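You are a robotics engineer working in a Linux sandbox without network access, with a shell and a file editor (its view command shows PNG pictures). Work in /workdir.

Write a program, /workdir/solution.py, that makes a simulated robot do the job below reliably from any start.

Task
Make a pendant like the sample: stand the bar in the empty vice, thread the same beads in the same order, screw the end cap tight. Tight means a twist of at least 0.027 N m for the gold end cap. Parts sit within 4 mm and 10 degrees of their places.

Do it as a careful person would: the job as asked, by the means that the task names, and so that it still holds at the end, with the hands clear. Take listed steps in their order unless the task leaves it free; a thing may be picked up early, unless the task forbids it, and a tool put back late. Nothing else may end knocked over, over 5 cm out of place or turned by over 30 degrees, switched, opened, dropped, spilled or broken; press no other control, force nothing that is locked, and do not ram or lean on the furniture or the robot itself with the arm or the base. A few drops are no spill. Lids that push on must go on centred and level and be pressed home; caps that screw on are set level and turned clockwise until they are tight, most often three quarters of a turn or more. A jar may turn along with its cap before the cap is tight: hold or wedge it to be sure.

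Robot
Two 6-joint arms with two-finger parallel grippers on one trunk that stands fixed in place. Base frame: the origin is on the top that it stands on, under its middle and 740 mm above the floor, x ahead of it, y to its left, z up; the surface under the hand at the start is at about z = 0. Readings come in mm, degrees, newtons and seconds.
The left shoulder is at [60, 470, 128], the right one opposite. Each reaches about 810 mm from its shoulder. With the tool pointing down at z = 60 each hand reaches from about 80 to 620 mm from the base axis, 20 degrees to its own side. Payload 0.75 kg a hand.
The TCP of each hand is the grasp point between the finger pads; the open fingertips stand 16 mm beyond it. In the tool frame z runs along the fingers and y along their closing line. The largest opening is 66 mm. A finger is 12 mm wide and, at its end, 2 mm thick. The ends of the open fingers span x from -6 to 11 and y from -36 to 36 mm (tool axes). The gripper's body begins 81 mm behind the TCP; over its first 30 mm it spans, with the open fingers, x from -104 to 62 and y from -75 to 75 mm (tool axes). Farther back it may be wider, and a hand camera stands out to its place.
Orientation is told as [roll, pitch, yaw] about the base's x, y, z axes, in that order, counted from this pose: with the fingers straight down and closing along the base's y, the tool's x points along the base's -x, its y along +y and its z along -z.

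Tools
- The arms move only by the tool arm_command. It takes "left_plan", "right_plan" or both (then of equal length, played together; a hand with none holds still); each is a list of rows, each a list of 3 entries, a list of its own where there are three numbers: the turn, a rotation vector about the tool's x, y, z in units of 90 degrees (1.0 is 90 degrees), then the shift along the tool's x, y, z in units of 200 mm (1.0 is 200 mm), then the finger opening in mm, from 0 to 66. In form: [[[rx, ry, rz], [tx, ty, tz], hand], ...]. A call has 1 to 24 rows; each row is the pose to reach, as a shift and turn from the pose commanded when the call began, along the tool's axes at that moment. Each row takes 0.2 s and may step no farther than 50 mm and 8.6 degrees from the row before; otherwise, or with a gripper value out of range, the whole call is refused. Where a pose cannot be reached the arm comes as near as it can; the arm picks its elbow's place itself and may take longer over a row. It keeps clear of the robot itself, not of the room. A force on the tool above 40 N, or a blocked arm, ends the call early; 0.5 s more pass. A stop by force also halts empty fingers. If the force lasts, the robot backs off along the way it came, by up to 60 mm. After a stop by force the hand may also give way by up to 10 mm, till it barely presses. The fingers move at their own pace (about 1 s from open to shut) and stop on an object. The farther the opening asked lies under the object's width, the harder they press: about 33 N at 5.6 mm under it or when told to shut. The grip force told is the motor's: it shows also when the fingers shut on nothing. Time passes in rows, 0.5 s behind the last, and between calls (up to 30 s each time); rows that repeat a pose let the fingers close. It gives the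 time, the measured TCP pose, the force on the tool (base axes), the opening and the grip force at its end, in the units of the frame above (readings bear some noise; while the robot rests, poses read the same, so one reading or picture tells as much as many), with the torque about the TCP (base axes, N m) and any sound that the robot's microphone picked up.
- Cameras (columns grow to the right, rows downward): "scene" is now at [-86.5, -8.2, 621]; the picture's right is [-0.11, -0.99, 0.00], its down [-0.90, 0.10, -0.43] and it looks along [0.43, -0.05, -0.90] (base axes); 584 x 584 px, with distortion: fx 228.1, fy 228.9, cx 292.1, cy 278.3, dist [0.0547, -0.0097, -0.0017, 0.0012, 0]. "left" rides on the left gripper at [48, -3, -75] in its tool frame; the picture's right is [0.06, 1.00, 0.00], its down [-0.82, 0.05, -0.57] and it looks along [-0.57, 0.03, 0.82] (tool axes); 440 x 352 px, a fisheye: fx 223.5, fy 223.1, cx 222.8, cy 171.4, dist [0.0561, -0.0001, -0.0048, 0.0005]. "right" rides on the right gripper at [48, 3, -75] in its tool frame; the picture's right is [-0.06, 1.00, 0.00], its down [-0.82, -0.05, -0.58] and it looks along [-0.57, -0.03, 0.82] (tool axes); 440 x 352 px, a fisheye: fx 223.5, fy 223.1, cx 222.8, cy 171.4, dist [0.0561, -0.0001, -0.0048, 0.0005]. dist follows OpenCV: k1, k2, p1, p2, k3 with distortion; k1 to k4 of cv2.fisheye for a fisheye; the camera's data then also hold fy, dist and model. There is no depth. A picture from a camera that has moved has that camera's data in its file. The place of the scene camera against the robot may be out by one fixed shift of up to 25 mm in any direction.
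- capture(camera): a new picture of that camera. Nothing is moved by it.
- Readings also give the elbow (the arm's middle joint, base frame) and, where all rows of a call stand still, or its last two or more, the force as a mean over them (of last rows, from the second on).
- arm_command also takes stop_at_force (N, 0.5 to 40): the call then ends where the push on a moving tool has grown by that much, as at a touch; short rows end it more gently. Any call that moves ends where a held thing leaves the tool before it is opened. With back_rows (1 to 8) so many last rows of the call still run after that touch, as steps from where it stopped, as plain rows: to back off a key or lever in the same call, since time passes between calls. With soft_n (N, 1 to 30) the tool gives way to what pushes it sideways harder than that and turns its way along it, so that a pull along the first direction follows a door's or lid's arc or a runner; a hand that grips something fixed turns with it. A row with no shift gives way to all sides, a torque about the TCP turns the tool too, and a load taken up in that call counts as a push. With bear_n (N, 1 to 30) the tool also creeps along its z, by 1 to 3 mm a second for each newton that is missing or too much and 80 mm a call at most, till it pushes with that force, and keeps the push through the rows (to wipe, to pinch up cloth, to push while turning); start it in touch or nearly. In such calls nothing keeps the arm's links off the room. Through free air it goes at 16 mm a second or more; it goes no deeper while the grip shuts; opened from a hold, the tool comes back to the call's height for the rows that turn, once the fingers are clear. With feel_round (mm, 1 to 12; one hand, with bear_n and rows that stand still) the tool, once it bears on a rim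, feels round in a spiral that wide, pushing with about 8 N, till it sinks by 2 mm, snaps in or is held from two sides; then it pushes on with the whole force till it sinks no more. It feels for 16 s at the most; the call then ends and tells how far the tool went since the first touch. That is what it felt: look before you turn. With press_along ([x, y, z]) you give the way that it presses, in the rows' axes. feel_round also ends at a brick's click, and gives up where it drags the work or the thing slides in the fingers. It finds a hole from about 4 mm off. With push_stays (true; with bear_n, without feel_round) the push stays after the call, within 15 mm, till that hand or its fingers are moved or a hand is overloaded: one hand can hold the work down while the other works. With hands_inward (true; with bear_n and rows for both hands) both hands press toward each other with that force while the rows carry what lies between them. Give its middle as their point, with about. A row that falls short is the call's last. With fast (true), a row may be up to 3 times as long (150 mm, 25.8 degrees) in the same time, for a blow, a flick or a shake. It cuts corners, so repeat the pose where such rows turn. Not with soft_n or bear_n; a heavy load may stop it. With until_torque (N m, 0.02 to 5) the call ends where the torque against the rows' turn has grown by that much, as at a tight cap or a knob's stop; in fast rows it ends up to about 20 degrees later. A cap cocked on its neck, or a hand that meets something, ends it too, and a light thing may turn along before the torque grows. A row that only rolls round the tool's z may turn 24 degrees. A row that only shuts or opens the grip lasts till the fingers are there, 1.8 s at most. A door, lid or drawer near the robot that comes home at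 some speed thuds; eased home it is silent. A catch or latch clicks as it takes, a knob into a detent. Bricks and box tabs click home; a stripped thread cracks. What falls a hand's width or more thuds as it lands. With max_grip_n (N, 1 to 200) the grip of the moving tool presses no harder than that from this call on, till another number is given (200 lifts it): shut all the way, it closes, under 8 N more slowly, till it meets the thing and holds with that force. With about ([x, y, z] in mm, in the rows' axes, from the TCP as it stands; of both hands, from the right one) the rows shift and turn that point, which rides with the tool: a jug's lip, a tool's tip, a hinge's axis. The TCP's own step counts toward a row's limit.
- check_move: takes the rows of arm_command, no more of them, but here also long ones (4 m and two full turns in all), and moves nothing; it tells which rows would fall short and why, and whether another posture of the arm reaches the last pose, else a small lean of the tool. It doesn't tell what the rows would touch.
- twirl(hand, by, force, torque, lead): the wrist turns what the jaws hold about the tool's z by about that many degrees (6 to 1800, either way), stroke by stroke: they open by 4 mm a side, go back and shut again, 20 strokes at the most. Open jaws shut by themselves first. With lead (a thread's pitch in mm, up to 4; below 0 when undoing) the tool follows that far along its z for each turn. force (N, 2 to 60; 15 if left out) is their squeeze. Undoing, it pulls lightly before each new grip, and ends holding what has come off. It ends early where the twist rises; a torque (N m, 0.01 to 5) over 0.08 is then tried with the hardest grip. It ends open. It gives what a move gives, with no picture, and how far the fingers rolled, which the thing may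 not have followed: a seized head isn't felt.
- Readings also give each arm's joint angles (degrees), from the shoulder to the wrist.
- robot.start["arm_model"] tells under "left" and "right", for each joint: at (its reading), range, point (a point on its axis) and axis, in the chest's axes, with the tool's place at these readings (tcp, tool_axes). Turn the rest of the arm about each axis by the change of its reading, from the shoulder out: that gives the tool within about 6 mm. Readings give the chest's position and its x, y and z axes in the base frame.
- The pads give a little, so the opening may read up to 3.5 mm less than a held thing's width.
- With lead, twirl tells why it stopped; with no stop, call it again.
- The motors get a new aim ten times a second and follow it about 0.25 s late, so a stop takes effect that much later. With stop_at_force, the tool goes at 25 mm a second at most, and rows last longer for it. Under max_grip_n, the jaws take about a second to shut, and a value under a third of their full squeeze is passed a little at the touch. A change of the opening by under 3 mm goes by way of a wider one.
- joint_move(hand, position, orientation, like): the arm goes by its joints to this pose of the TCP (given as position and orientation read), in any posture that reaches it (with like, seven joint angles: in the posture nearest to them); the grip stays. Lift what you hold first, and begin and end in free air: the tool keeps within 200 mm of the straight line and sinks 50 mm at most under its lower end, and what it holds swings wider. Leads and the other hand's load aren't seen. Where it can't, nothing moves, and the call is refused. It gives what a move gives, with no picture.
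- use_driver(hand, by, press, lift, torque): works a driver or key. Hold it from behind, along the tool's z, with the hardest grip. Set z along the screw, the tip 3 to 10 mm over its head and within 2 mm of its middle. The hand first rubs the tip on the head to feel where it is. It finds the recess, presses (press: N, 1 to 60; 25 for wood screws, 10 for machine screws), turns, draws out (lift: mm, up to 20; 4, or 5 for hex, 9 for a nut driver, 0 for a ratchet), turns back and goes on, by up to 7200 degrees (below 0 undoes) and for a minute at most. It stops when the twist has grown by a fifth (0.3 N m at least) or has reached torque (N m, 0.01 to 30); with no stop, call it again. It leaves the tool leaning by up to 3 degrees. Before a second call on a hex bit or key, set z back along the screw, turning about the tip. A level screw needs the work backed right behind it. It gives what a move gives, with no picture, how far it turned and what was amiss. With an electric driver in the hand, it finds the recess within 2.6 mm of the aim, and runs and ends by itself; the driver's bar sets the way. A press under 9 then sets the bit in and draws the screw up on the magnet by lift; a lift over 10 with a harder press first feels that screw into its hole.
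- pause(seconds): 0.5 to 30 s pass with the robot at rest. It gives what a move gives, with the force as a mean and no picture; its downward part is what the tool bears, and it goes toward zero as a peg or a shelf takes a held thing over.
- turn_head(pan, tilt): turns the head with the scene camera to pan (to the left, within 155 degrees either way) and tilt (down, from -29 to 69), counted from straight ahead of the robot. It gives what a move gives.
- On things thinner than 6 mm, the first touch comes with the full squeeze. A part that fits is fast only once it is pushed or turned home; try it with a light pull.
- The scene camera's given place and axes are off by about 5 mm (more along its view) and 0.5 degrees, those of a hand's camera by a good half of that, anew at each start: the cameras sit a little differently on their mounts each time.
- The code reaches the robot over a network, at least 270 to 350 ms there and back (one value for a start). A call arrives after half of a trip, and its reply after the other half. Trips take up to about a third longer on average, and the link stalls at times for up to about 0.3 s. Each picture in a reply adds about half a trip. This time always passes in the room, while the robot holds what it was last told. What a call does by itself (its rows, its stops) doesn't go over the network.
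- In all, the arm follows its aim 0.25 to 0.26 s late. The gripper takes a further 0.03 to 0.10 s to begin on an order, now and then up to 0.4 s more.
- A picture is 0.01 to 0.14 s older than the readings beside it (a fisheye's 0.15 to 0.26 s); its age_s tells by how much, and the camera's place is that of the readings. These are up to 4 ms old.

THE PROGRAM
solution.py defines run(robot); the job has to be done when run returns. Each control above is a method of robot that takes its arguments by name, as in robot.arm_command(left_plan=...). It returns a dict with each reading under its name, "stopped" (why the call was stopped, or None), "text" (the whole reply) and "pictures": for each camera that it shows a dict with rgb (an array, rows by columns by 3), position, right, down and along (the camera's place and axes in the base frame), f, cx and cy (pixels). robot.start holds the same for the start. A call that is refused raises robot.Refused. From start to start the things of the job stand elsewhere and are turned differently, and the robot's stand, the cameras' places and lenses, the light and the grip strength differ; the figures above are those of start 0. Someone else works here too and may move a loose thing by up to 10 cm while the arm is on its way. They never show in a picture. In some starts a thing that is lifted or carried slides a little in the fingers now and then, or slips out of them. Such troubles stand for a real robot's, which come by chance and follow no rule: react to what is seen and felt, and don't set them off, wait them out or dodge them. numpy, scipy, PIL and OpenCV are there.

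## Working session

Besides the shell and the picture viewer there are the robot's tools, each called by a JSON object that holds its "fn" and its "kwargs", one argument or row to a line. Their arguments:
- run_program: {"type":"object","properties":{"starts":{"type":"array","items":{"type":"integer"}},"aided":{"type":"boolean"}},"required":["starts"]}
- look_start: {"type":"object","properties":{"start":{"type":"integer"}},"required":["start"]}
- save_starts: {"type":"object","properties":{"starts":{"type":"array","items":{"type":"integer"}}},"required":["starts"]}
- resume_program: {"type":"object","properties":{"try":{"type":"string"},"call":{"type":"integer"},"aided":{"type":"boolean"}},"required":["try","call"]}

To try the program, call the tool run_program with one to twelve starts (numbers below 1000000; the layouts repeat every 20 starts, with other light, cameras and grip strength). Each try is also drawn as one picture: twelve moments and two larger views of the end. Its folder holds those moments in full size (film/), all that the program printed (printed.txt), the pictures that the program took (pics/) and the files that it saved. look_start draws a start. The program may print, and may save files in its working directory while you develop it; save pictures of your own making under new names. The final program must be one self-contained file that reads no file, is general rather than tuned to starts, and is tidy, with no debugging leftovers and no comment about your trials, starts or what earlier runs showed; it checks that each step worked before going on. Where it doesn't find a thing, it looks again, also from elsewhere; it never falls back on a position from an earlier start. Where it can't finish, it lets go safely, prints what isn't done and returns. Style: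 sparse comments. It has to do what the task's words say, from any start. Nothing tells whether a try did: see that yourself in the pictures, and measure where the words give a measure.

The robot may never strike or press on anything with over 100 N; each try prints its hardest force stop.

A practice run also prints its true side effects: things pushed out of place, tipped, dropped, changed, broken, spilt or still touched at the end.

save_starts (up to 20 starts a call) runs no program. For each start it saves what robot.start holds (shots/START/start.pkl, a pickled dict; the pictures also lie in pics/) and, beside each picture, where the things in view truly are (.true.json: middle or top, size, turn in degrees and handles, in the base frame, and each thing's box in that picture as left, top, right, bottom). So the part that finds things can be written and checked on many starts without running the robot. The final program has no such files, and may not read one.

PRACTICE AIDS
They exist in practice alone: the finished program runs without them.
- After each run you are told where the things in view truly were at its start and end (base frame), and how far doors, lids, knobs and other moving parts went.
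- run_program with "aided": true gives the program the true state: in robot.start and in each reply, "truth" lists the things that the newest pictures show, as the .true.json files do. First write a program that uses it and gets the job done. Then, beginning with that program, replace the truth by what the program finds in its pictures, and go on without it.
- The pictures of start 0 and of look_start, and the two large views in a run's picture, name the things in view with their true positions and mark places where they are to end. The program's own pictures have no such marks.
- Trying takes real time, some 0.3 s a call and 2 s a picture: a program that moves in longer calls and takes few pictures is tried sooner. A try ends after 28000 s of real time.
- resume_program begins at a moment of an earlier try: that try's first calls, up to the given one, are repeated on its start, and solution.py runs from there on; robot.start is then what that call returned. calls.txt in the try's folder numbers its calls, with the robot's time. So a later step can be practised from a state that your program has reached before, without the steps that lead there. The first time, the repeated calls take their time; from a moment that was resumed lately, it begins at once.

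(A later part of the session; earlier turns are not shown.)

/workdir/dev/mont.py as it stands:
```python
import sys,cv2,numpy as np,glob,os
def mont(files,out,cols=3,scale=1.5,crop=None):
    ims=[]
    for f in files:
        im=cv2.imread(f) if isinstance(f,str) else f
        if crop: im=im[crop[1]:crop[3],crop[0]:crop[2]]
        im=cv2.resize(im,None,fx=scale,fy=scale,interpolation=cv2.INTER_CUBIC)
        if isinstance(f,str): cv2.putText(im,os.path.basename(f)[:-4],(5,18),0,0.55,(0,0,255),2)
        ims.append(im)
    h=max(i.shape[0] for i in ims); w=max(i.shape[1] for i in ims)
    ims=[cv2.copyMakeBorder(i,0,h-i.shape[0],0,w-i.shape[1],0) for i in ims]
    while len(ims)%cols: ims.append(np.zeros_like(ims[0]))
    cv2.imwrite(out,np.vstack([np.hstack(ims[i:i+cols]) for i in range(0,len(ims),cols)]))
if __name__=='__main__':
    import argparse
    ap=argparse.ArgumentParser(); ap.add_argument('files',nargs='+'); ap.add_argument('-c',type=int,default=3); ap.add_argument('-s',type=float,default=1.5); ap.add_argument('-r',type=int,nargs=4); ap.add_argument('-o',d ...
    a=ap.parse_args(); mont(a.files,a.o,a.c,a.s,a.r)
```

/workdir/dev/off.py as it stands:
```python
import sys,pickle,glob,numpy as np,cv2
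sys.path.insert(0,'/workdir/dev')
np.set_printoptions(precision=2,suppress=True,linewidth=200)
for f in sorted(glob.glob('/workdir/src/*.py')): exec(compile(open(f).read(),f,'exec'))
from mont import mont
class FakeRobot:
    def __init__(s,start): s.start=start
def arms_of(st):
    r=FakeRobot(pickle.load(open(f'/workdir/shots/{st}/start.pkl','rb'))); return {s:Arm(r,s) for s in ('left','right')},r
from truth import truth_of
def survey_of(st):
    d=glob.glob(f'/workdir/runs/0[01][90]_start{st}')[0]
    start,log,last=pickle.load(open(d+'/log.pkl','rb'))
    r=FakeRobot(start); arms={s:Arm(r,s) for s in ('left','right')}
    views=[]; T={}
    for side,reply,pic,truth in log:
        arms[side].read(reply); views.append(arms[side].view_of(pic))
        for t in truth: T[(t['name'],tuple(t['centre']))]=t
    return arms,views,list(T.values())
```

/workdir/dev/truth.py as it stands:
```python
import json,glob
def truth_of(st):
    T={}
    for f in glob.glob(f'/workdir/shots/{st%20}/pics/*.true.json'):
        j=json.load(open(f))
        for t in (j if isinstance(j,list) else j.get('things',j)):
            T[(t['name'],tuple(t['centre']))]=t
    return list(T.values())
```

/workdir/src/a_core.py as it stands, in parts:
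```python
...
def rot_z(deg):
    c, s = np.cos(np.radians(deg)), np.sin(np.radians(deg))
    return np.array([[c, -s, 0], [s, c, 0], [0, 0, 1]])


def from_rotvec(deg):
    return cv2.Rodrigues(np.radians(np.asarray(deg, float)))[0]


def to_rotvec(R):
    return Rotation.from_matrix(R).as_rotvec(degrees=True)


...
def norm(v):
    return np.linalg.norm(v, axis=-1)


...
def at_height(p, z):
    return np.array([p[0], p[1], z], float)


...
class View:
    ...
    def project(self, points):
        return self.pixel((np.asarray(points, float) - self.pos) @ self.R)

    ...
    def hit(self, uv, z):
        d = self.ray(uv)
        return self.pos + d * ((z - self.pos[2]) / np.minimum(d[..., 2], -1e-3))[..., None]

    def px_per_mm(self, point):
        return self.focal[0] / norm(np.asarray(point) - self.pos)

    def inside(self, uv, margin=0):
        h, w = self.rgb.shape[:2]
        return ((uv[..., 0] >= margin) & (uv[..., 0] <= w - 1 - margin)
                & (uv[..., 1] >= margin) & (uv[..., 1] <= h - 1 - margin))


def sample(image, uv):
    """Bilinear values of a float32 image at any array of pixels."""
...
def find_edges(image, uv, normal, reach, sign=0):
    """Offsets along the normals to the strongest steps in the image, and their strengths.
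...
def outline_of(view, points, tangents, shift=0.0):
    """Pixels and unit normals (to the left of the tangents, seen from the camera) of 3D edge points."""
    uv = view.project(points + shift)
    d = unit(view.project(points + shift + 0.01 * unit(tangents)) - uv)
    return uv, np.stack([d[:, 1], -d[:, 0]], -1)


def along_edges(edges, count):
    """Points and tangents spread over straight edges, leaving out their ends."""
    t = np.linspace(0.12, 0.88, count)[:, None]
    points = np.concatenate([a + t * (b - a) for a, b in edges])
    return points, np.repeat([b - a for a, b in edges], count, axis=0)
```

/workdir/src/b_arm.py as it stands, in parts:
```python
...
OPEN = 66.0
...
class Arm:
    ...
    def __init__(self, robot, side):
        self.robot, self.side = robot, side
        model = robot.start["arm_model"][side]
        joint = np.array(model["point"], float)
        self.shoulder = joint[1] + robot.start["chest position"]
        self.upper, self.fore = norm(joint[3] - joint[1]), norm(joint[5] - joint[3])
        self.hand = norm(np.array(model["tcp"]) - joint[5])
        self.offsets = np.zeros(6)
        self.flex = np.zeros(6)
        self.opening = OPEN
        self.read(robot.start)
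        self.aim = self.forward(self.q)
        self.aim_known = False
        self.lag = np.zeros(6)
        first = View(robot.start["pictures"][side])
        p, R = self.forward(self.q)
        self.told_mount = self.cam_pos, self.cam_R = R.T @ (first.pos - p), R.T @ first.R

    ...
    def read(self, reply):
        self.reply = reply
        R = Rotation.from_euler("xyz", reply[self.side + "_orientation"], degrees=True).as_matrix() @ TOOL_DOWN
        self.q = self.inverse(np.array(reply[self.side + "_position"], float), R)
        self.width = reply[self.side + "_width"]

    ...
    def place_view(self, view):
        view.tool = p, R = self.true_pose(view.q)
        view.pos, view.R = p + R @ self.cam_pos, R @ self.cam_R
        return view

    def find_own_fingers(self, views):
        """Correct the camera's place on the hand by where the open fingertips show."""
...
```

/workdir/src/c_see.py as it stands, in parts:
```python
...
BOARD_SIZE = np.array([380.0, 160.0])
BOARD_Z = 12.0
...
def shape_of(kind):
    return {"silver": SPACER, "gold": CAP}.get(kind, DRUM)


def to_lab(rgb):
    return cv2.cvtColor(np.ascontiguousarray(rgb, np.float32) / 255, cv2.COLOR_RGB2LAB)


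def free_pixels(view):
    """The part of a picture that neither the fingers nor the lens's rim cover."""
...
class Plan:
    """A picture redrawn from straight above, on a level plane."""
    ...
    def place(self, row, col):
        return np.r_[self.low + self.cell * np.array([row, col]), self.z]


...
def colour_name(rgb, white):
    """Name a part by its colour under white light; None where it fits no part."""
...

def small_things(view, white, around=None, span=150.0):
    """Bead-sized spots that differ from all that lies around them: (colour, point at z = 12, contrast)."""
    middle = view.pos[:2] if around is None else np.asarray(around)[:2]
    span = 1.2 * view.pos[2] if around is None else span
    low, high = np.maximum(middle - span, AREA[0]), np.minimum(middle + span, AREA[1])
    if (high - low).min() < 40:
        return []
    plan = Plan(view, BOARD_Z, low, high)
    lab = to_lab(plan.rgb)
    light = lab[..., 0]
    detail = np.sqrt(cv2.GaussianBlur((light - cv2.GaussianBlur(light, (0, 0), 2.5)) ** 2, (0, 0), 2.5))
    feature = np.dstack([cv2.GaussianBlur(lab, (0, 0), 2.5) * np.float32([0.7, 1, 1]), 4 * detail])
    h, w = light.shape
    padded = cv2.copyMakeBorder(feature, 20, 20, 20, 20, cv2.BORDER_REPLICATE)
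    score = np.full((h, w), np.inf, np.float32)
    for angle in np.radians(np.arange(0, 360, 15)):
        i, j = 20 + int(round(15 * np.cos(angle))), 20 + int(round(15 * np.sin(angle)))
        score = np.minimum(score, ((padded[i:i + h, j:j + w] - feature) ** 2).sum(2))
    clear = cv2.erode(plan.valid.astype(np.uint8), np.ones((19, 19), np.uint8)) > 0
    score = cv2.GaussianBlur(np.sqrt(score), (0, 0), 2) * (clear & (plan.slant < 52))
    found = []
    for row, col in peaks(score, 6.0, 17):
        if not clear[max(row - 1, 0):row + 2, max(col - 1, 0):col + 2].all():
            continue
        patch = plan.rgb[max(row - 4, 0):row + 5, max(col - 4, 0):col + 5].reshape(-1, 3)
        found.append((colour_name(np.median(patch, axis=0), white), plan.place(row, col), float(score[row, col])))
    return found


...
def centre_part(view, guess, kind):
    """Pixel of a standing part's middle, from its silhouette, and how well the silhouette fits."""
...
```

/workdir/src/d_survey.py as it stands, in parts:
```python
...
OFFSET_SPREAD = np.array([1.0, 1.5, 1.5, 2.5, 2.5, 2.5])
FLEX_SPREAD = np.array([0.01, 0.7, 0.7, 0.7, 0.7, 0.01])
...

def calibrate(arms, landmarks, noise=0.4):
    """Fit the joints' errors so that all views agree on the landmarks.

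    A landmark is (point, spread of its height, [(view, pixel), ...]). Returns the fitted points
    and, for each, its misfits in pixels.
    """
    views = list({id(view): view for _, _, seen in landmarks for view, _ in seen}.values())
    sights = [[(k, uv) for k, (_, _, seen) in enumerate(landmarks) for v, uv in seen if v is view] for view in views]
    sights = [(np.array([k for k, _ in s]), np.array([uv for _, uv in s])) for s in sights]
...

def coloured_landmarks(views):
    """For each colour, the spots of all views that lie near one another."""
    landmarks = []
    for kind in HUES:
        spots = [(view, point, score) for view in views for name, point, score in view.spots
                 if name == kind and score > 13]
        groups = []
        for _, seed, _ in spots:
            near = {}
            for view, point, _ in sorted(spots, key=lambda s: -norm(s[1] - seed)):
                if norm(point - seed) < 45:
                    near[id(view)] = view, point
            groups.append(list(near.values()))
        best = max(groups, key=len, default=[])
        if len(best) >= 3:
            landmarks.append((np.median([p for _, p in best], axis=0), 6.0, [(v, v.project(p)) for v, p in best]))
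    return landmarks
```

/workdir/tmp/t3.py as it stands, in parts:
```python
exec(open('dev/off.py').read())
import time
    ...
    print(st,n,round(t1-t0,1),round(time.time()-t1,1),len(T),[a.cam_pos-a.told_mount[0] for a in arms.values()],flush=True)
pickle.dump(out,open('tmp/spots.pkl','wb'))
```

View /workdir/tmp/m.png

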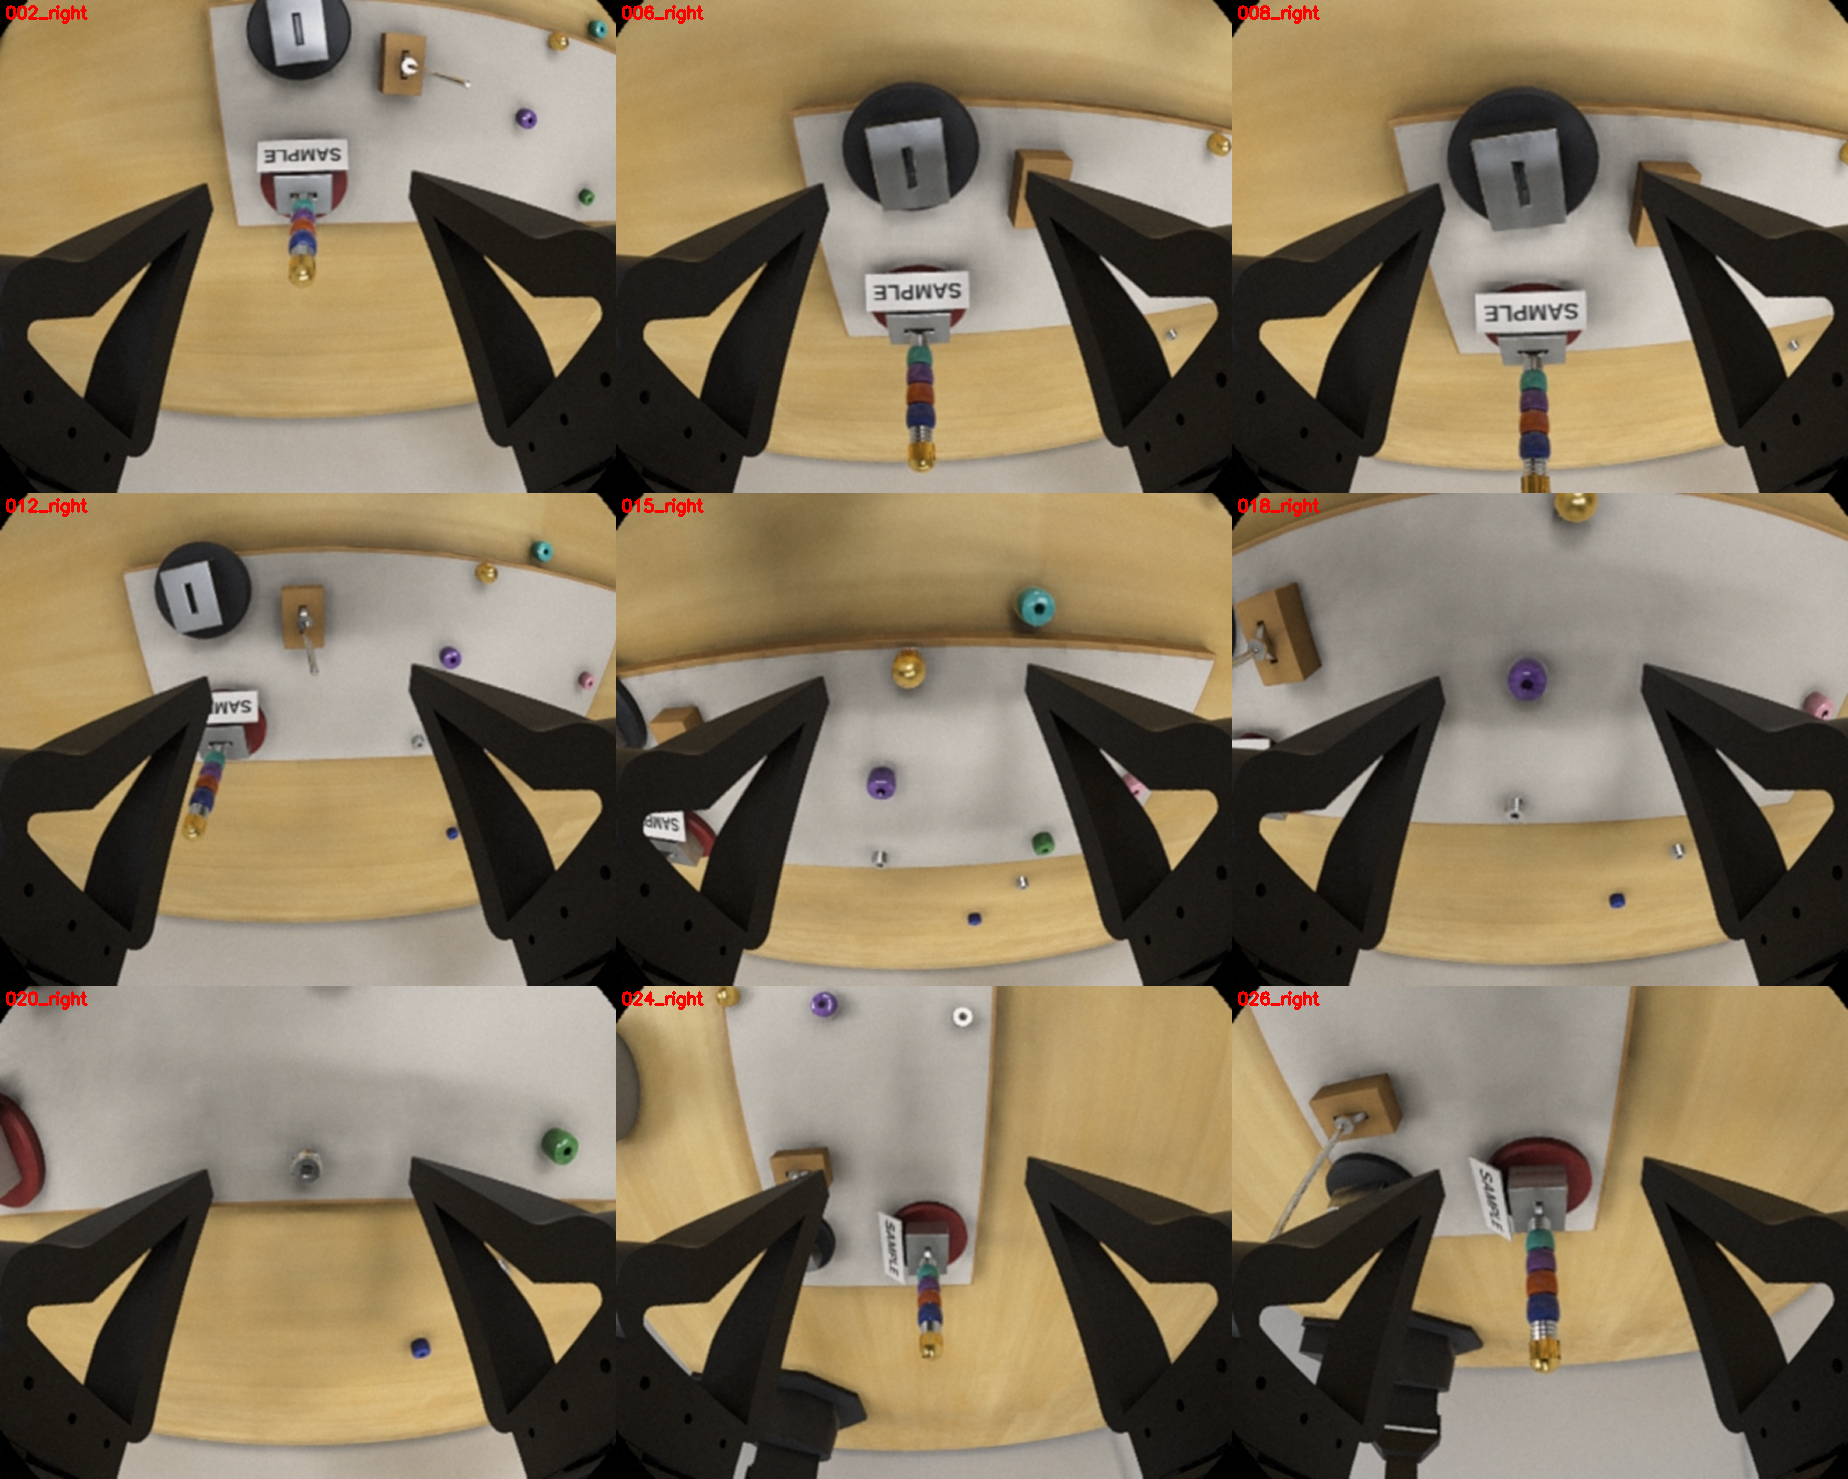

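```bash
cd /workdir && cat >> src/d_survey.py <<'E'


def mosaic(views, z=BOARD_Z, cell=2.0):
    """Median over the views, from above, of log brightness, yellowness and redness against the table's."""
    layers = []
    for view in views:
        plan = Plan(view, z, cell=cell)
        r, g, b = np.moveaxis(np.log(plan.rgb.astype(np.float32) + 8), -1, 0)
        layer = np.dstack([(r + g + b) / 3, r - b, r - g])
        valid = plan.valid & (plan.slant < 55)
        wood = valid & (layer[..., 1] >= np.percentile(layer[valid, 1], 50))
        layer -= np.median(layer[wood], axis=0)
        layer[~valid] = np.inf
        layers.append(layer)
    layers = np.sort(layers, axis=0)
    count = np.isfinite(layers).sum(0)
    picks = [np.take_along_axis(layers, np.maximum(k, 0)[None], 0)[0] for k in ((count - 1) // 2, count // 2)]
    plan.seen = count[..., 0]
    return np.where(count > 0, (picks[0] + picks[1]) / 2, 0).astype(np.float32), plan


def shape_kernel(plan, yaw, inside, outside, reach):
    """Mean over inside(x, y) less the mean over outside(x, y), for a shape turned by yaw."""
    t = np.arange(-int(reach / plan.cell), int(reach / plan.cell) + 1) * plan.cell
    x, y = np.moveaxis(np.stack(np.meshgrid(t, t, indexing="ij"), -1) @ rot_z(yaw)[:2, :2], -1, 0)
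    a, b = inside(x, y), outside(x, y)
    return (a / a.sum() - b / b.sum()).astype(np.float32)


def best_match(image, plan, inside, outside, reach, yaws=(0,), allowed=1.0):
    best = (-np.inf,)
    for yaw in yaws:
        score = cv2.filter2D(image, -1, shape_kernel(plan, yaw, inside, outside, reach)) * allowed
        row, col = np.unravel_index(score.argmax(), score.shape)
        if score[row, col] > best[0]:
            best = float(score[row, col]), plan.place(row, col), float(yaw)
    return best


def box(length, width, least=-np.inf, most=0.0):
    return lambda x, y: (lambda d: (d > least) & (d <= most))(np.maximum(abs(x) - length / 2, abs(y) - width / 2))


def ring(inner, outer):
    return lambda x, y: (np.hypot(x, y) >= inner) & (np.hypot(x, y) <= outer)


def clear_of_robot(points, margin=0.0):
    x, y = points[..., 0], points[..., 1]
    return (np.hypot(x, y) > 55 + margin) & (np.hypot(x - 60, abs(y) - 470) > 85 + margin) & (np.hypot(x, y) < 600)


def find_board(picture, plan):
    pale = np.clip(-picture[..., 1], 0, 0.5) * (picture[..., 0] > -0.5) * clear_of_robot(plan.points)
    shapes = box(*BOARD_SIZE, -24), box(*BOARD_SIZE, 0, 16), 235
    yaw = best_match(pale, plan, *shapes, np.arange(0, 180, 5))[2]
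    return best_match(pale, plan, *shapes, yaw + np.arange(-3, 3.1, 0.5))


def find_discs(picture, plan):
    """The round feet of the empty vice (dark grey) and of the sample (dark red)."""
    allowed = clear_of_robot(plan.points, 25)
    red = np.clip(picture[..., 2] - 0.2, 0, 0.4)
    sample_foot = best_match(red, plan, ring(20, 29), ring(34, 42), 44, allowed=allowed)
    dark = np.clip(-picture[..., 0] - 0.35, 0, 0.6)
    allowed = allowed & (norm(plan.points - sample_foot[1]) > 45)
    return best_match(dark, plan, ring(21, 29), ring(33, 39), 40, allowed=allowed), sample_foot


def find_holder(picture, plan, board, yaw, avoid):
    local = np.abs((plan.points - board) @ rot_z(yaw))[..., :2]
    allowed = (local < BOARD_SIZE / 2 - 18).all(-1) & np.all([norm(plan.points - p) > 40 for p in avoid], axis=0)
    wooden = np.clip(picture[..., 1] + 0.35, 0, 0.5)
    return best_match(wooden, plan, box(32, 20), box(32, 20, 5, 11), 32, np.arange(0, 180, 15), allowed)
E
cat > tmp/t4.py <<'E'
exec(open('dev/off.py').read())
import time
S=pickle.load(open('tmp/spots.pkl','rb'))
ims=[];keep={}
for st in range(20):
    arms,views,T=survey_of(st)
    for a in arms.values(): a.find_own_fingers([v for v in views if v.arm is a][::2])
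    for v in views: v.arm.place_view(v); v.spots=S[st][views.index(v)]; v.px=[v.project(p) for _,p,_ in v.spots]
    L=coloured_landmarks(views)
    pts,mis=calibrate(list(arms.values()),L,noise=6)
    pts,mis=calibrate(list(arms.values()),[(at_height(p,12),s,seen) for p,(_,s,seen) in zip(pts,L)],noise=1)
    t0=time.time()
    pic,plan=mosaic(views); t1=time.time()
    b=find_board(pic,plan); v,s=find_discs(pic,plan); h=find_holder(pic,plan,b[1],b[2],[v[1],s[1]])
    tr={t['name']:t for t in T}
    e=lambda r,n:'%.2f %s'%(r[0],(r[1]-tr[n]['centre'])[:2])
    print(st,e(b,'beading board'),b[2],tr['beading board']['yaw'],'|',e(v,'bead vice'),'|',e(s,'sample pendant'),'|',e(h,'pendant bar'),h[2],round(t1-t0,1),round(time.time()-t1,1),flush=True)
    ims.append(np.clip(np.dstack([pic[...,0]*120+170,pic[...,1]*150+128,pic[...,2]*200+100]),0,255).astype(np.uint8)[::-1,::-1])
    keep[st]=(arms,views,T,b,v,s,h)
mont(ims[:12],'tmp/m.png',4,0.8)
E
python tmp/t4.py
```

```text
0 0.37 [5. 0.] 89.5 -90.0 | 0.44 [ 4. -1.] | 0.06 [ 8. -1.] | 0.38 [ 5. -3.] 0.0 0.6 0.7
1 0.38 [-5.  0.] 89.5 90.0 | 0.45 [-5.  2.] | 0.09 [-6.  1.] | 0.44 [-5.  3.] 0.0 0.5 0.7
2 0.35 [2. 2.] 91.5 91.0 | 0.46 [3. 3.] | 0.05 [-4.  3.] | 0.46 [1. 4.] 0.0 0.5 0.7
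3 0.34 [-1. -6.] 90.5 90.0 | 0.31 [-2. -6.] | 0.09 [-2. -5.] | 0.48 [ 1. -3.] 0.0 0.4 0.7
4 0.38 [-7.  4.] 91.0 90.0 | 0.49 [-10.   5.] | 0.05 [-12.   5.] | 0.36 [-9.  7.] 0.0 0.5 0.7
5 0.37 [-1.  0.] 89.5 90.0 | 0.40 [-2.  2.] | 0.07 [-4.  1.] | 0.47 [-1.  3.] 0.0 0.5 0.7
6 0.35 [ 3. -2.] 90.5 90.0 | 0.38 [ 6. -1.] | 0.03 [ 0. -1.] | 0.46 [5. 1.] 0.0 0.5 0.7
7 0.38 [ 3. -2.] 89.5 90.0 | 0.42 [ 5. -4.] | 0.10 [ 1. -1.] | 0.44 [ 4. -1.] 0.0 0.5 0.7
8 0.36 [7. 4.] 90.5 90.0 | 0.37 [7. 4.] | 0.04 [6. 3.] | 0.39 [7. 3.] 165.0 0.5 0.7
9 0.38 [-5.  2.] 91.0 90.0 | 0.30 [-3.  0.] | 0.08 [-8.  3.] | 0.42 [-7.  5.] 0.0 0.5 0.7
10 0.38 [ 3. -2.] 89.5 90.0 | 0.32 [ 2. -4.] | 0.06 [ 4. -1.] | 0.37 [5. 1.] 15.0 0.5 0.6
11 0.37 [4. 1.] 89.5 89.0 | 0.39 [0. 0.] | 0.08 [0. 2.] | 0.47 [4. 2.] 0.0 0.5 0.7
12 0.34 [-1.  2.] 89.5 90.0 | 0.48 [0. 3.] | 0.04 [-2.  1.] | 0.45 [1. 3.] 0.0 0.5 0.6
13 0.36 [-3.  0.] 89.5 -90.0 | 0.36 [1. 0.] | 0.06 [ 0. -1.] | 0.46 [-3. -1.] 0.0 0.5 0.7
14 0.39 [3. 2.] 90.5 90.0 | 0.44 [1. 1.] | 0.06 [0. 1.] | 0.44 [1. 3.] 0.0 0.5 0.7
15 0.38 [ 2. -1.] 91.5 -89.0 | 0.51 [3. 0.] | 0.07 [4. 1.] | 0.45 [ 2. -1.] 0.0 0.5 0.7
16 0.39 [-2.  0.] 90.5 90.0 | 0.41 [-1.  6.] | 0.03 [ 6. -3.] | 0.36 [-2.  3.] 15.0 0.5 0.7
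17 0.38 [-4.  0.] 91.0 91.0 | 0.48 [-2. -3.] | 0.02 [-5.  0.] | 0.41 [-5.  0.] 15.0 0.5 0.7
18 0.39 [1. 2.] 88.5 89.0 | 0.44 [-2.  4.] | 0.06 [-2.  4.] | 0.44 [-1.  6.] 15.0 0.5 0.7
19 0.37 [-3.  4.] 91.0 90.0 | 0.52 [-1.  6.] | 0.09 [-6.  5.] | 0.43 [-3.  9.] 0.0 0.6 0.7
```

View /workdir/tmp/m.png

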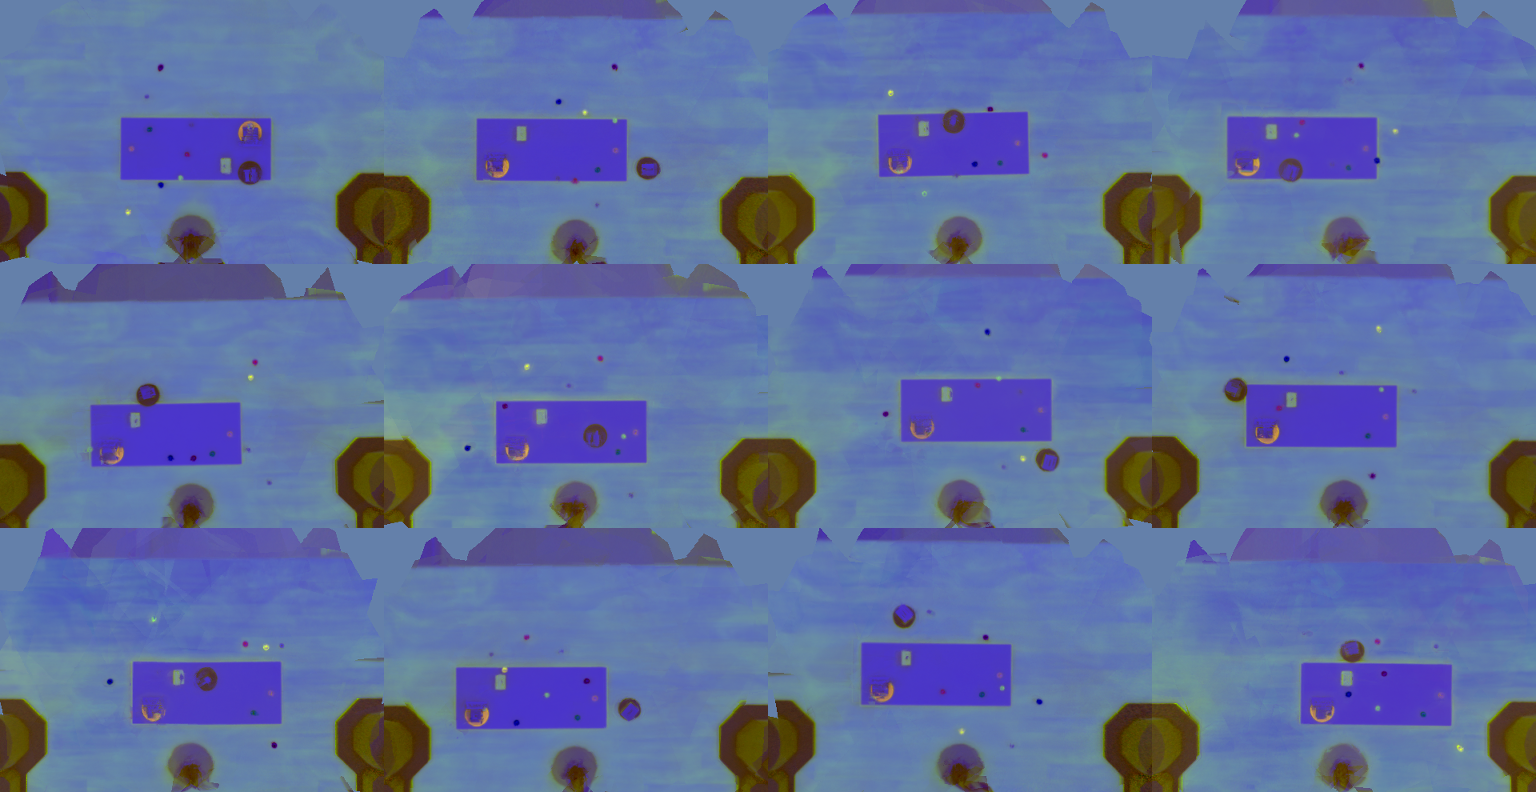

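```bash
cd /workdir && python - <<'E'
s=open('src/d_survey.py').read()
a=s.index('def calibrate('); b=s.index('def coloured_landmarks')
s=s[:a]+'''def calibrate(arms, landmarks, noise, board=None):
    """Fit the joints' errors so that all views agree on the landmarks and on the board's edges.

    A landmark is (point, spread of its height, [(view, pixel), ...]). Returns the fitted points.
    """
    rims = board.sights if board else []
    views = list({id(seen[0]): seen[0] for seen in rims + sum((seen for _, _, seen in landmarks), [])}.values())
    sights = [[(k, uv) for k, (_, _, seen) in enumerate(landmarks) for v, uv in seen if v is view] for view in views]
    sights = [(view, [k for k, _ in s], np.array([uv for _, uv in s])) for view, s in zip(views, sights) if s]
    start = np.array([point for point, _, _ in landmarks], float)
    spread = np.array([s for _, s, _ in landmarks])
    n = 15 * len(arms)
    placed = np.r_[board.middle[:2], board.yaw] if board else np.zeros(3)

    def apply(x):
        for arm, y in zip(arms, x[:n].reshape(-1, 15)):
            arm.offsets, arm.flex = y[:6] * OFFSET_SPREAD, y[6:12] * FLEX_SPREAD
            arm.cam_R = arm.told_mount[1] @ from_rotvec(0.3 * y[12:])
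        for view in views:
            view.arm.place_view(view)
        if board:
            board.middle, board.yaw = at_height(placed + x[n:n + 3], BOARD_Z), placed[2] + x[n + 2]
        return start + x[n + 4:].reshape(-1, 3)

    def misfit(x):
        points = apply(x)
        pixels = np.concatenate([view.project(points[k]) - uv for view, k, uv in sights]) / noise
        pixels /= (1 + (pixels ** 2).sum(1, keepdims=True) / 6) ** 0.45
        edges = np.concatenate([[]] + [((view.project(board.place(local)) - uv) * normal).sum(1) + x[n + 3]
                                       for view, local, uv, normal in rims]) / (2 * noise)
        edges /= (1 + edges ** 2 / 2) ** 0.45
        return np.r_[pixels.ravel(), edges, x[:n], x[n + 6::3] / spread, x[n:] / 100]

    x = np.concatenate([np.r_[a.offsets / OFFSET_SPREAD, a.flex / FLEX_SPREAD,
                              to_rotvec(a.told_mount[1].T @ a.cam_R) / 0.3] for a in arms] + [np.zeros(4 + start.size)])
    return apply(least_squares(misfit, x, max_nfev=15, ftol=1e-3).x)


'''+s[b:]
s=s.replace('''    red = np.clip(picture[..., 2] - 0.2, 0, 0.4)
''','''    red = np.clip(picture[..., 2], 0, 0.3) * (picture[..., 0] < -0.3)
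''')
s+='''

class Board:
    def __init__(self, middle, yaw):
        self.middle, self.yaw, self.sights = middle, yaw, []

    def place(self, local):
        return self.middle + local @ rot_z(self.yaw).T

    def beyond(self, points):
        """How far points lie outside the board's edge; negative on the board."""
        return (np.abs((points - self.middle) @ rot_z(self.yaw))[..., :2] - BOARD_SIZE / 2).max(-1)

    def level(self, point):
        return BOARD_Z * float(self.beyond(point) < 0)

    def sight(self, views, reach):
        corners = np.array([[1, 1, 0], [-1, 1, 0], [-1, -1, 0], [1, -1, 0]]) * np.r_[BOARD_SIZE / 2, 0]
        local, tangents = along_edges(list(zip(corners, np.roll(corners, -1, axis=0))), 9)
        self.sights = []
        for view in views:
            uv, normal = outline_of(view, self.place(local), tangents @ rot_z(self.yaw).T)
            blue = cv2.GaussianBlur(view.rgb[..., 2].astype(np.float32), (0, 0), 0.6)
            offset, strength = find_edges(-to_lab(view.rgb)[..., 2] + 0.1 * blue, uv, normal, reach, sign=1)
            use = (strength > 3) & view.inside(uv, 6) & (norm(self.place(local) - view.pos) < 1.8 * view.pos[2])
            use &= np.all([sample(free_pixels(view), uv + k * normal) > 0.9 for k in (-6, 6)], axis=0)
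            if use.any():
                self.sights.append((view, local[use], (uv + normal * offset[:, None])[use], normal[use]))

    def white(self, views):
        """The colour cast of a camera, from the board's top."""
        x, y = np.meshgrid(np.linspace(-170, 170, 18), np.linspace(-65, 65, 8))
        points = self.place(np.c_[x.ravel(), y.ravel(), np.zeros(x.size)])
        colours = []
        for view in views:
            uv = view.project(points)
            seen = view.inside(uv, 4) & (sample(free_pixels(view), uv) > 0.9)
            colours += list(sample(view.rgb.astype(np.float32), uv)[seen])
        colours = np.array([c for c in colours if 60 < c.min() and c.max() < 250] + [np.ones(3)])
        return np.median(colours / colours.mean(1, keepdims=True), axis=0)


def gather_spots(views, board, away_from):
    """Small parts on which the views agree: (kind, middle, [(view, pixel), ...], strength)."""
    spots = []
    for view in views:
        for uv, rgb, score in view.spots:
            kind = colour_name(rgb, view.arm.white)
            for level in (0.0, BOARD_Z):
                point = view.hit(uv, level + shape_of(kind)[1] / 2)
                if board.beyond(point) * (1 if level else -1) < 2 and all(norm((point - p)[:2]) > r for p, r in away_from):
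                    spots.append((point, view, uv, kind, score))
    parts = []
    while spots:
        points = np.array([s[0] for s in spots])
        near = (norm(points[:, None, :2] - points[:, :2]) < 4.5) & (abs(points[:, None, 2] - points[:, 2]) < 6)
        votes = near @ np.minimum([s[4] for s in spots], 25)
        group = [s for s, close in zip(spots, near[votes.argmax()]) if close]
        if len(group) < 2:
            break
        weights = {}
        for point, view, _, kind, score in group:
            weights[kind] = weights.get(kind, 0) + view.px_per_mm(point) ** 4
        kind = max(weights, key=weights.get)
        middle = np.median([s[0] for s in group], axis=0)
        middle[2] = BOARD_Z * (middle[2] > BOARD_Z) + shape_of(kind)[1] / 2
        parts.append((kind, middle, [(s[1], s[2]) for s in group], float(votes.max())))
        spots = [s for s in spots if norm((s[0] - middle)[:2]) > 12 and not any(s[2] is g[2] for g in group)]
    return parts
'''
s=s.replace('''        spots = [(view, point, score) for view in views for name, point, score in view.spots
                 if name == kind and score > 13]''','''        spots = [(view, view.hit(uv, BOARD_Z), score) for view in views for uv, rgb, score in view.spots
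                 if colour_name(rgb, view.arm.white) == kind and score > 13]''')
open('src/d_survey.py','w').write(s)
s=open('src/c_see.py').read()
s=s.replace('def small_things(view, white, around=None, span=150.0):','def small_things(view, around=None, span=150.0):').replace("(colour, point at z = 12, contrast)","(pixel, colour, contrast)")
s=s.replace("found.append((colour_name(np.median(patch, axis=0), white), plan.place(row, col), float(score[row, col])))","found.append((view.project(plan.place(row, col)), np.median(patch, axis=0), float(score[row, col])))")
open('src/c_see.py','w').write(s)
s=open('src/b_arm.py').read()
s=s.replace("        self.opening = OPEN\n","        self.white = np.ones(3)\n        self.opening = OPEN\n")
open('src/b_arm.py','w').write(s)
E
cat > tmp/t3.py <<'E'
exec(open('dev/off.py').read())
import time
out={}
for st in range(20):
    arms,views,T=survey_of(st); t0=time.time()
    n=[a.find_own_fingers([v for v in views if v.arm is a][::2]) for a in arms.values()]
    for v in views: v.arm.place_view(v)
    out[st]=[small_things(v) for v in views]
pickle.dump(out,open('tmp/spots.pkl','wb'))
E
cat > tmp/t4.py <<'E'
exec(open('dev/off.py').read())
import time
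S=pickle.load(open('tmp/spots.pkl','rb'))
for st in range(20):
    arms,views,T=survey_of(st); AA=list(arms.values())
    for a in AA: a.find_own_fingers([v for v in views if v.arm is a][::2])
    for v in views: v.arm.place_view(v); v.spots=S[st][views.index(v)]
    L=coloured_landmarks(views)
    pts=calibrate(AA,L,6)
    pts=calibrate(AA,[(at_height(p,12),s,seen) for p,(_,s,seen) in zip(pts,L)],1)
    pic,plan=mosaic(views)
    b=find_board(pic,plan); v,s=find_discs(pic,plan); h=find_holder(pic,plan,b[1],b[2],[v[1],s[1]])
    board=Board(b[1],b[2]); t0=time.time()
    for a in AA: a.white=board.white([x for x in views if x.arm is a])
    away=[(v[1],34),(s[1],36),(h[1],16),((0,0,0),58)]
    for reach in (5,2.5):
        parts=gather_spots(views,board,away)
        good=[p for p in parts if p[3]>60]
        board.sight(views,reach)
        L=[]
        for kind,mid,seen,_ in good:
            fine=[(vw,)+centre_part(vw,vw.hit(uv,mid[2]),kind) for vw,uv in seen]
            L.append((mid,0.5,[(vw,uv) for vw,uv,sh in fine if sh>0.6]))
        pts=calibrate(AA,[l for l in L if len(l[2])>1],0.4,board)
    parts=gather_spots(views,board,away)
    TT=[t for t in T if t['name'].endswith('bead') or 'cap' in t['name']]; C=np.array([t['centre'] for t in TT])
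    e=np.array([p-C[norm(C-p).argmin()] for p in pts]); off=np.median(e,0)
    mis=np.concatenate([[norm(vw.project(p)-uv) for vw,uv in l[2]] for p,l in zip(pts,[l for l in L if len(l[2])>1])])
    em=np.concatenate([((vw.project(board.place(l))-uv)*n).sum(1) for vw,l,uv,n in board.sights])
    print(st,'s%.2f'%s[0],'px %.2f'%np.median(mis),'edge',len(em),np.percentile(em,[16,50,84]),'off',off,'sd',e.std(0),round(time.time()-t0,1),[a.white for a in AA])
    real=[];false=[]
    for kind,mid,seen,sc in parts:
        k=norm(C+off-mid).argmin()
        if norm(C[k]+off-mid)<6: real.append((round(sc),kind if TT[k]['name'].startswith(kind) else kind+'!='+TT[k]['name']))
        else: false.append((round(sc),kind))
    print('    ',len(real),[r for r in real if '!' in r[1]],'weakest',sorted(real)[:2],'false',false[:4],flush=True)
E
python tmp/t3.py; python tmp/t4.py
```

```text
0 s0.16 px 0.34 edge 276 [-2.19 -1.8  -1.32] off [ 6.1  -1.05 -0.6 ] sd [0.53 0.31 0.28] 4.9 [array([1.02, 1.01, 0.97]), array([1.04, 1.  , 0.96])]
     9 [] weakest [(125, 'orange'), (150, 'gold')] false [(47, 'silver'), (38, 'silver'), (36, 'silver'), (31, 'gold')]
1 s0.14 px 0.26 edge 259 [-2.29 -1.94 -1.54] off [-4.23 -0.96 -0.56] sd [0.35 0.4  0.35] 4.7 [array([1.03, 1.02, 0.95]), array([1.03, 1.01, 0.96])]
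     9 [] weakest [(125, 'blue'), (155, 'gold')] false [(44, 'silver'), (42, 'silver'), (36, 'silver'), (34, 'silver')]
2 s0.14 px 0.24 edge 277 [-2.27 -1.95 -1.44] off [ 2.85  3.05 -0.46] sd [1.32 1.01 0.36] 4.4 [array([1.06, 1.02, 0.92]), array([1.02, 1.02, 0.96])]
     9 [] weakest [(125, 'silver'), (132, 'silver')] false [(57, 'silver'), (46, 'silver'), (32, 'silver')]
3 s0.14 px 0.25 edge 253 [-2.09 -1.72 -1.26] off [-0.87 -5.77 -0.61] sd [0.4  0.28 0.6 ] 2.8 [array([1.07, 1.01, 0.92]), array([1.06, 1.01, 0.93])]
     9 [(187, 'silver!=gold end cap'), (152, 'silver!=pink drum bead')] weakest [(127, 'silver'), (150, 'green')] false [(47, 'silver'), (28, 'silver')]
4 s0.11 px 0.27 edge 246 [-2.14 -1.76 -1.39] off [-4.09  3.68 -0.59] sd [1.61 1.82 0.24] 3.4 [array([1.02, 1.02, 0.96]), array([1.05, 1.01, 0.94])]
     8 [] weakest [(100, 'silver'), (123, 'silver')] false [(46, 'gold'), (33, 'gold'), (32, 'silver'), (31, 'silver')]
5 s0.13 px 0.30 edge 269 [-2.2  -1.93 -1.51] off [-0.15  0.42 -0.79] sd [12.01 29.75  0.71] 3.4 [array([1.08, 1.01, 0.92]), array([1.07, 1.02, 0.91])]
     9 [(200, 'silver!=gold end cap')] weakest [(75, 'silver'), (100, 'teal')] false [(65, 'silver'), (61, 'silver'), (50, 'silver')]
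6 s0.12 px 0.23 edge 280 [-2.06 -1.7  -1.3 ] off [ 4.14 -2.85 -0.59] sd [13.84 33.9   0.82] 3.7 [array([1.01, 1.  , 0.98]), array([1.04, 1.01, 0.95])]
     9 [] weakest [(88, 'gold'), (125, 'green')] false [(76, 'silver'), (61, 'silver'), (58, 'silver'), (42, 'blue')]
7 s0.16 px 0.30 edge 264 [-2.23 -1.93 -1.57] off [-0.45 -3.25 -0.57] sd [1.15 1.02 0.48] 3.9 [array([1.04, 1.02, 0.94]), array([1.08, 1.01, 0.91])]
     9 [(109, 'silver!=gold end cap')] weakest [(109, 'silver!=gold end cap'), (125, 'orange')] false [(46, 'silver'), (32, 'silver')]
8 s0.09 px 0.40 edge 295 [-2.22 -1.82 -1.45] off [ 7.91  0.26 -0.31] sd [ 8.07 18.89  0.37] 3.9 [array([1.06, 1.  , 0.94]), array([1.03, 1.  , 0.97])]
     9 [] weakest [(125, 'blue'), (125, 'silver')] false [(102, 'silver'), (75, 'silver'), (68, 'silver'), (42, 'silver')]
9 s0.15 px 0.23 edge 258 [-2.12 -1.82 -1.43] off [-5.18 -0.5  -0.48] sd [0.29 0.16 0.45] 2.9 [array([1.05, 1.01, 0.94]), array([1.04, 1.01, 0.95])]
     9 [(175, 'silver!=gold end cap')] weakest [(95, 'orange'), (122, 'silver')] false [(31, 'silver'), (26, 'silver')]
10 s0.14 px 0.26 edge 260 [-2.25 -1.93 -1.47] off [ 1.9  -1.99 -0.6 ] sd [0.87 0.56 0.37] 4.3 [array([1.03, 1.02, 0.95]), array([1.02, 1.02, 0.96])]
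     9 [] weakest [(150, 'pink'), (168, 'silver')] false [(47, 'silver'), (41, 'silver'), (36, 'silver'), (28, 'silver')]
11 s0.14 px 0.23 edge 273 [-2.26 -1.94 -1.55] off [ 1.2   0.97 -0.63] sd [27.13  6.62  3.84] 3.8 [array([1.05, 1.02, 0.93]), array([1.04, 1.02, 0.93])]
     9 [(200, 'silver!=gold end cap'), (100, 'silver!=pink drum bead')] weakest [(75, 'orange'), (100, 'silver!=pink drum bead')] false [(67, 'silver'), (66, 'silver'), (50, 'silver'), (49, 'silver')]
12 s0.13 px 0.30 edge 290 [-2.32 -2.02 -1.58] off [-1.01  0.86 -0.06] sd [29.22  9.76  4.56] 4.5 [array([1.03, 1.02, 0.96]), array([1.02, 1.02, 0.96])]
     9 [] weakest [(100, 'silver'), (111, 'gold')] false [(77, 'silver'), (65, 'silver'), (64, 'silver'), (51, 'silver')]
13 s0.13 px 0.26 edge 259 [-2.22 -1.89 -1.49] off [-0.69  0.09 -0.38] sd [0.55 0.66 0.35] 4.1 [array([1.03, 1.01, 0.96]), array([1.02, 1.02, 0.97])]
     9 [] weakest [(145, 'orange'), (150, 'blue')] false [(48, 'silver'), (31, 'silver'), (30, 'silver'), (28, 'gold')]
14 s0.14 px 0.34 edge 282 [-2.27 -1.93 -1.61] off [ 0.83  0.34 -0.41] sd [0.89 0.5  0.5 ] 3.3 [array([1.05, 1.02, 0.93]), array([1.04, 1.03, 0.93])]
     9 [(124, 'silver!=gold end cap')] weakest [(94, 'green'), (100, 'pink')] false [(47, 'silver'), (28, 'silver')]
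15 s0.15 px 0.28 edge 276 [-2.33 -2.02 -1.62] off [ 2.66 -0.91 -0.51] sd [ 2.36 14.67  0.59] 3.5 [array([1.05, 1.01, 0.94]), array([1.02, 1.01, 0.97])]
     9 [] weakest [(100, 'silver'), (125, 'pink')] false [(62, 'silver'), (57, 'silver'), (46, 'silver'), (30, 'silver')]
16 s0.07 px 0.25 edge 253 [-2.1  -1.72 -1.46] off [-2.31  0.57 -0.43] sd [0.46 0.4  0.35] 2.9 [array([1.03, 1.01, 0.95]), array([1.06, 1.02, 0.93])]
     9 [] weakest [(100, 'blue'), (100, 'green')] false [(56, 'silver'), (51, 'silver'), (44, 'silver'), (39, 'silver')]
17 s0.11 px 0.23 edge 287 [-2.18 -1.8  -1.43] off [-4.82 -3.08 -0.47] sd [25.13 24.11  0.68] 3.8 [array([1.01, 1.  , 0.99]), array([1.01, 1.01, 0.98])]
     9 [(66, 'silver!=gold end cap')] weakest [(66, 'silver!=gold end cap'), (125, 'teal')] false [(71, 'silver'), (70, 'silver'), (61, 'silver'), (53, 'silver')]
18 s0.11 px 0.24 edge 248 [-2.27 -1.87 -1.41] off [-1.26 -0.98 -0.27] sd [0.67 0.59 0.45] 3.0 [array([1.09, 1.01, 0.9 ]), array([1.05, 1.02, 0.93])]
     9 [] weakest [(83, 'gold'), (85, 'silver')] false [(39, 'silver'), (29, 'silver')]
19 s0.15 px 0.25 edge 271 [-2.18 -1.85 -1.45] off [ 1.23  3.77 -0.42] sd [2.29 1.25 0.37] 3.2 [array([1.05, 1.01, 0.94]), array([1.06, 1.02, 0.92])]
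     9 [] weakest [(122, 'gold'), (125, 'teal')] false [(48, 'silver'), (40, 'silver'), (30, 'silver'), (28, 'silver')]
```

```bash
cd /workdir && cat > tmp/t5.py <<'E'
exec(open('dev/off.py').read())
S=pickle.load(open('tmp/spots.pkl','rb'))
cal={}
for st in range(20):
    arms,views,T=survey_of(st); AA=list(arms.values())
    for a in AA: a.find_own_fingers([v for v in views if v.arm is a][::2])
    for v in views: v.arm.place_view(v); v.spots=S[st][views.index(v)]
    L=coloured_landmarks(views)
    pts=calibrate(AA,L,6)
    pts=calibrate(AA,[(at_height(p,12),s,seen) for p,(_,s,seen) in zip(pts,L)],1)
    pic,plan=mosaic(views)
    b=find_board(pic,plan); v,s=find_discs(pic,plan); h=find_holder(pic,plan,b[1],b[2],[v[1],s[1]])
    board=Board(b[1],b[2])
    for a in AA: a.white=board.white([x for x in views if x.arm is a])
    away=[(v[1],34),(s[1],36),(h[1],16),((0,0,0),58)]
    parts=gather_spots(views,board,away)
    TT=[t for t in T if t['name'].endswith('bead') or 'cap' in t['name']]; C=np.array([t['centre'] for t in TT])
    good=[p for p in parts if p[0] not in('silver','gold') and p[3]>100]
    off=np.median([p[1]-C[norm(C-p[1]).argmin()] for p in good],0)
    rec=[]
    for kind,mid,seen,sc in parts:
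        k=norm(C+off-mid).argmin(); name=TT[k]['name'].split()[0] if norm(C[k]+off-mid)<6 else 'false'
        ps=[]
        for vw,uv in seen:
            c=vw.hit(uv,mid[2]); pl=Plan(vw,mid[2],c[:2]-14,c[:2]+14.4,0.5)
            ps.append((pl.rgb,vw.arm.white,vw.px_per_mm(c),[x[2] for x in vw.spots if x[0] is uv][0]))
        rec.append((name,kind,mid,sc,ps,board.beyond(mid)))
    cal[st]=rec
pickle.dump(cal,open('tmp/patches.pkl','wb'))
E
python tmp/t5.py; cat > tmp/t6.py <<'E'
exec(open('dev/off.py').read())
cal=pickle.load(open('tmp/patches.pkl','rb'))
ims=[]
for name in ('gold','silver','pink','orange','false'):
    row=[]
    for st in range(20):
        r=[x for x in cal[st] if x[0]==name]
        r=sorted(r,key=lambda x:-x[3])[:1]
        ps=sorted(r[0][4],key=lambda p:-p[2]) if r else []
        col=[ps[i][0][...,::-1] if i<len(ps) else np.zeros((57,57,3),np.uint8) for i in range(3)]
        row.append(np.vstack(col))
    ims.append(np.hstack(row))
cv2.imwrite('tmp/m.png',cv2.resize(np.vstack(ims),None,fx=1.4,fy=1.4,interpolation=cv2.INTER_CUBIC))
for name in ('gold','silver','pink','orange','teal','false'):
    c=np.array([np.median([p[3] for p in x[4]]) for st in cal for x in cal[st] if x[0]==name and x[3]>40]); print(name,len(c),np.percentile(c,[0,10,50,90,100]))
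E
python tmp/t6.py
```

```text
gold 19 [13.21 19.02 23.84 36.36 40.18]
silver 40 [16.58 21.84 30.82 41.95 49.34]
pink 20 [22.16 24.84 34.41 41.72 46.01]
orange 20 [24.85 29.19 37.01 41.5  42.94]
teal 20 [28.19 30.5  42.92 52.33 59.73]
false 35 [ 7.35  8.56 10.95 14.08 33.88]
```

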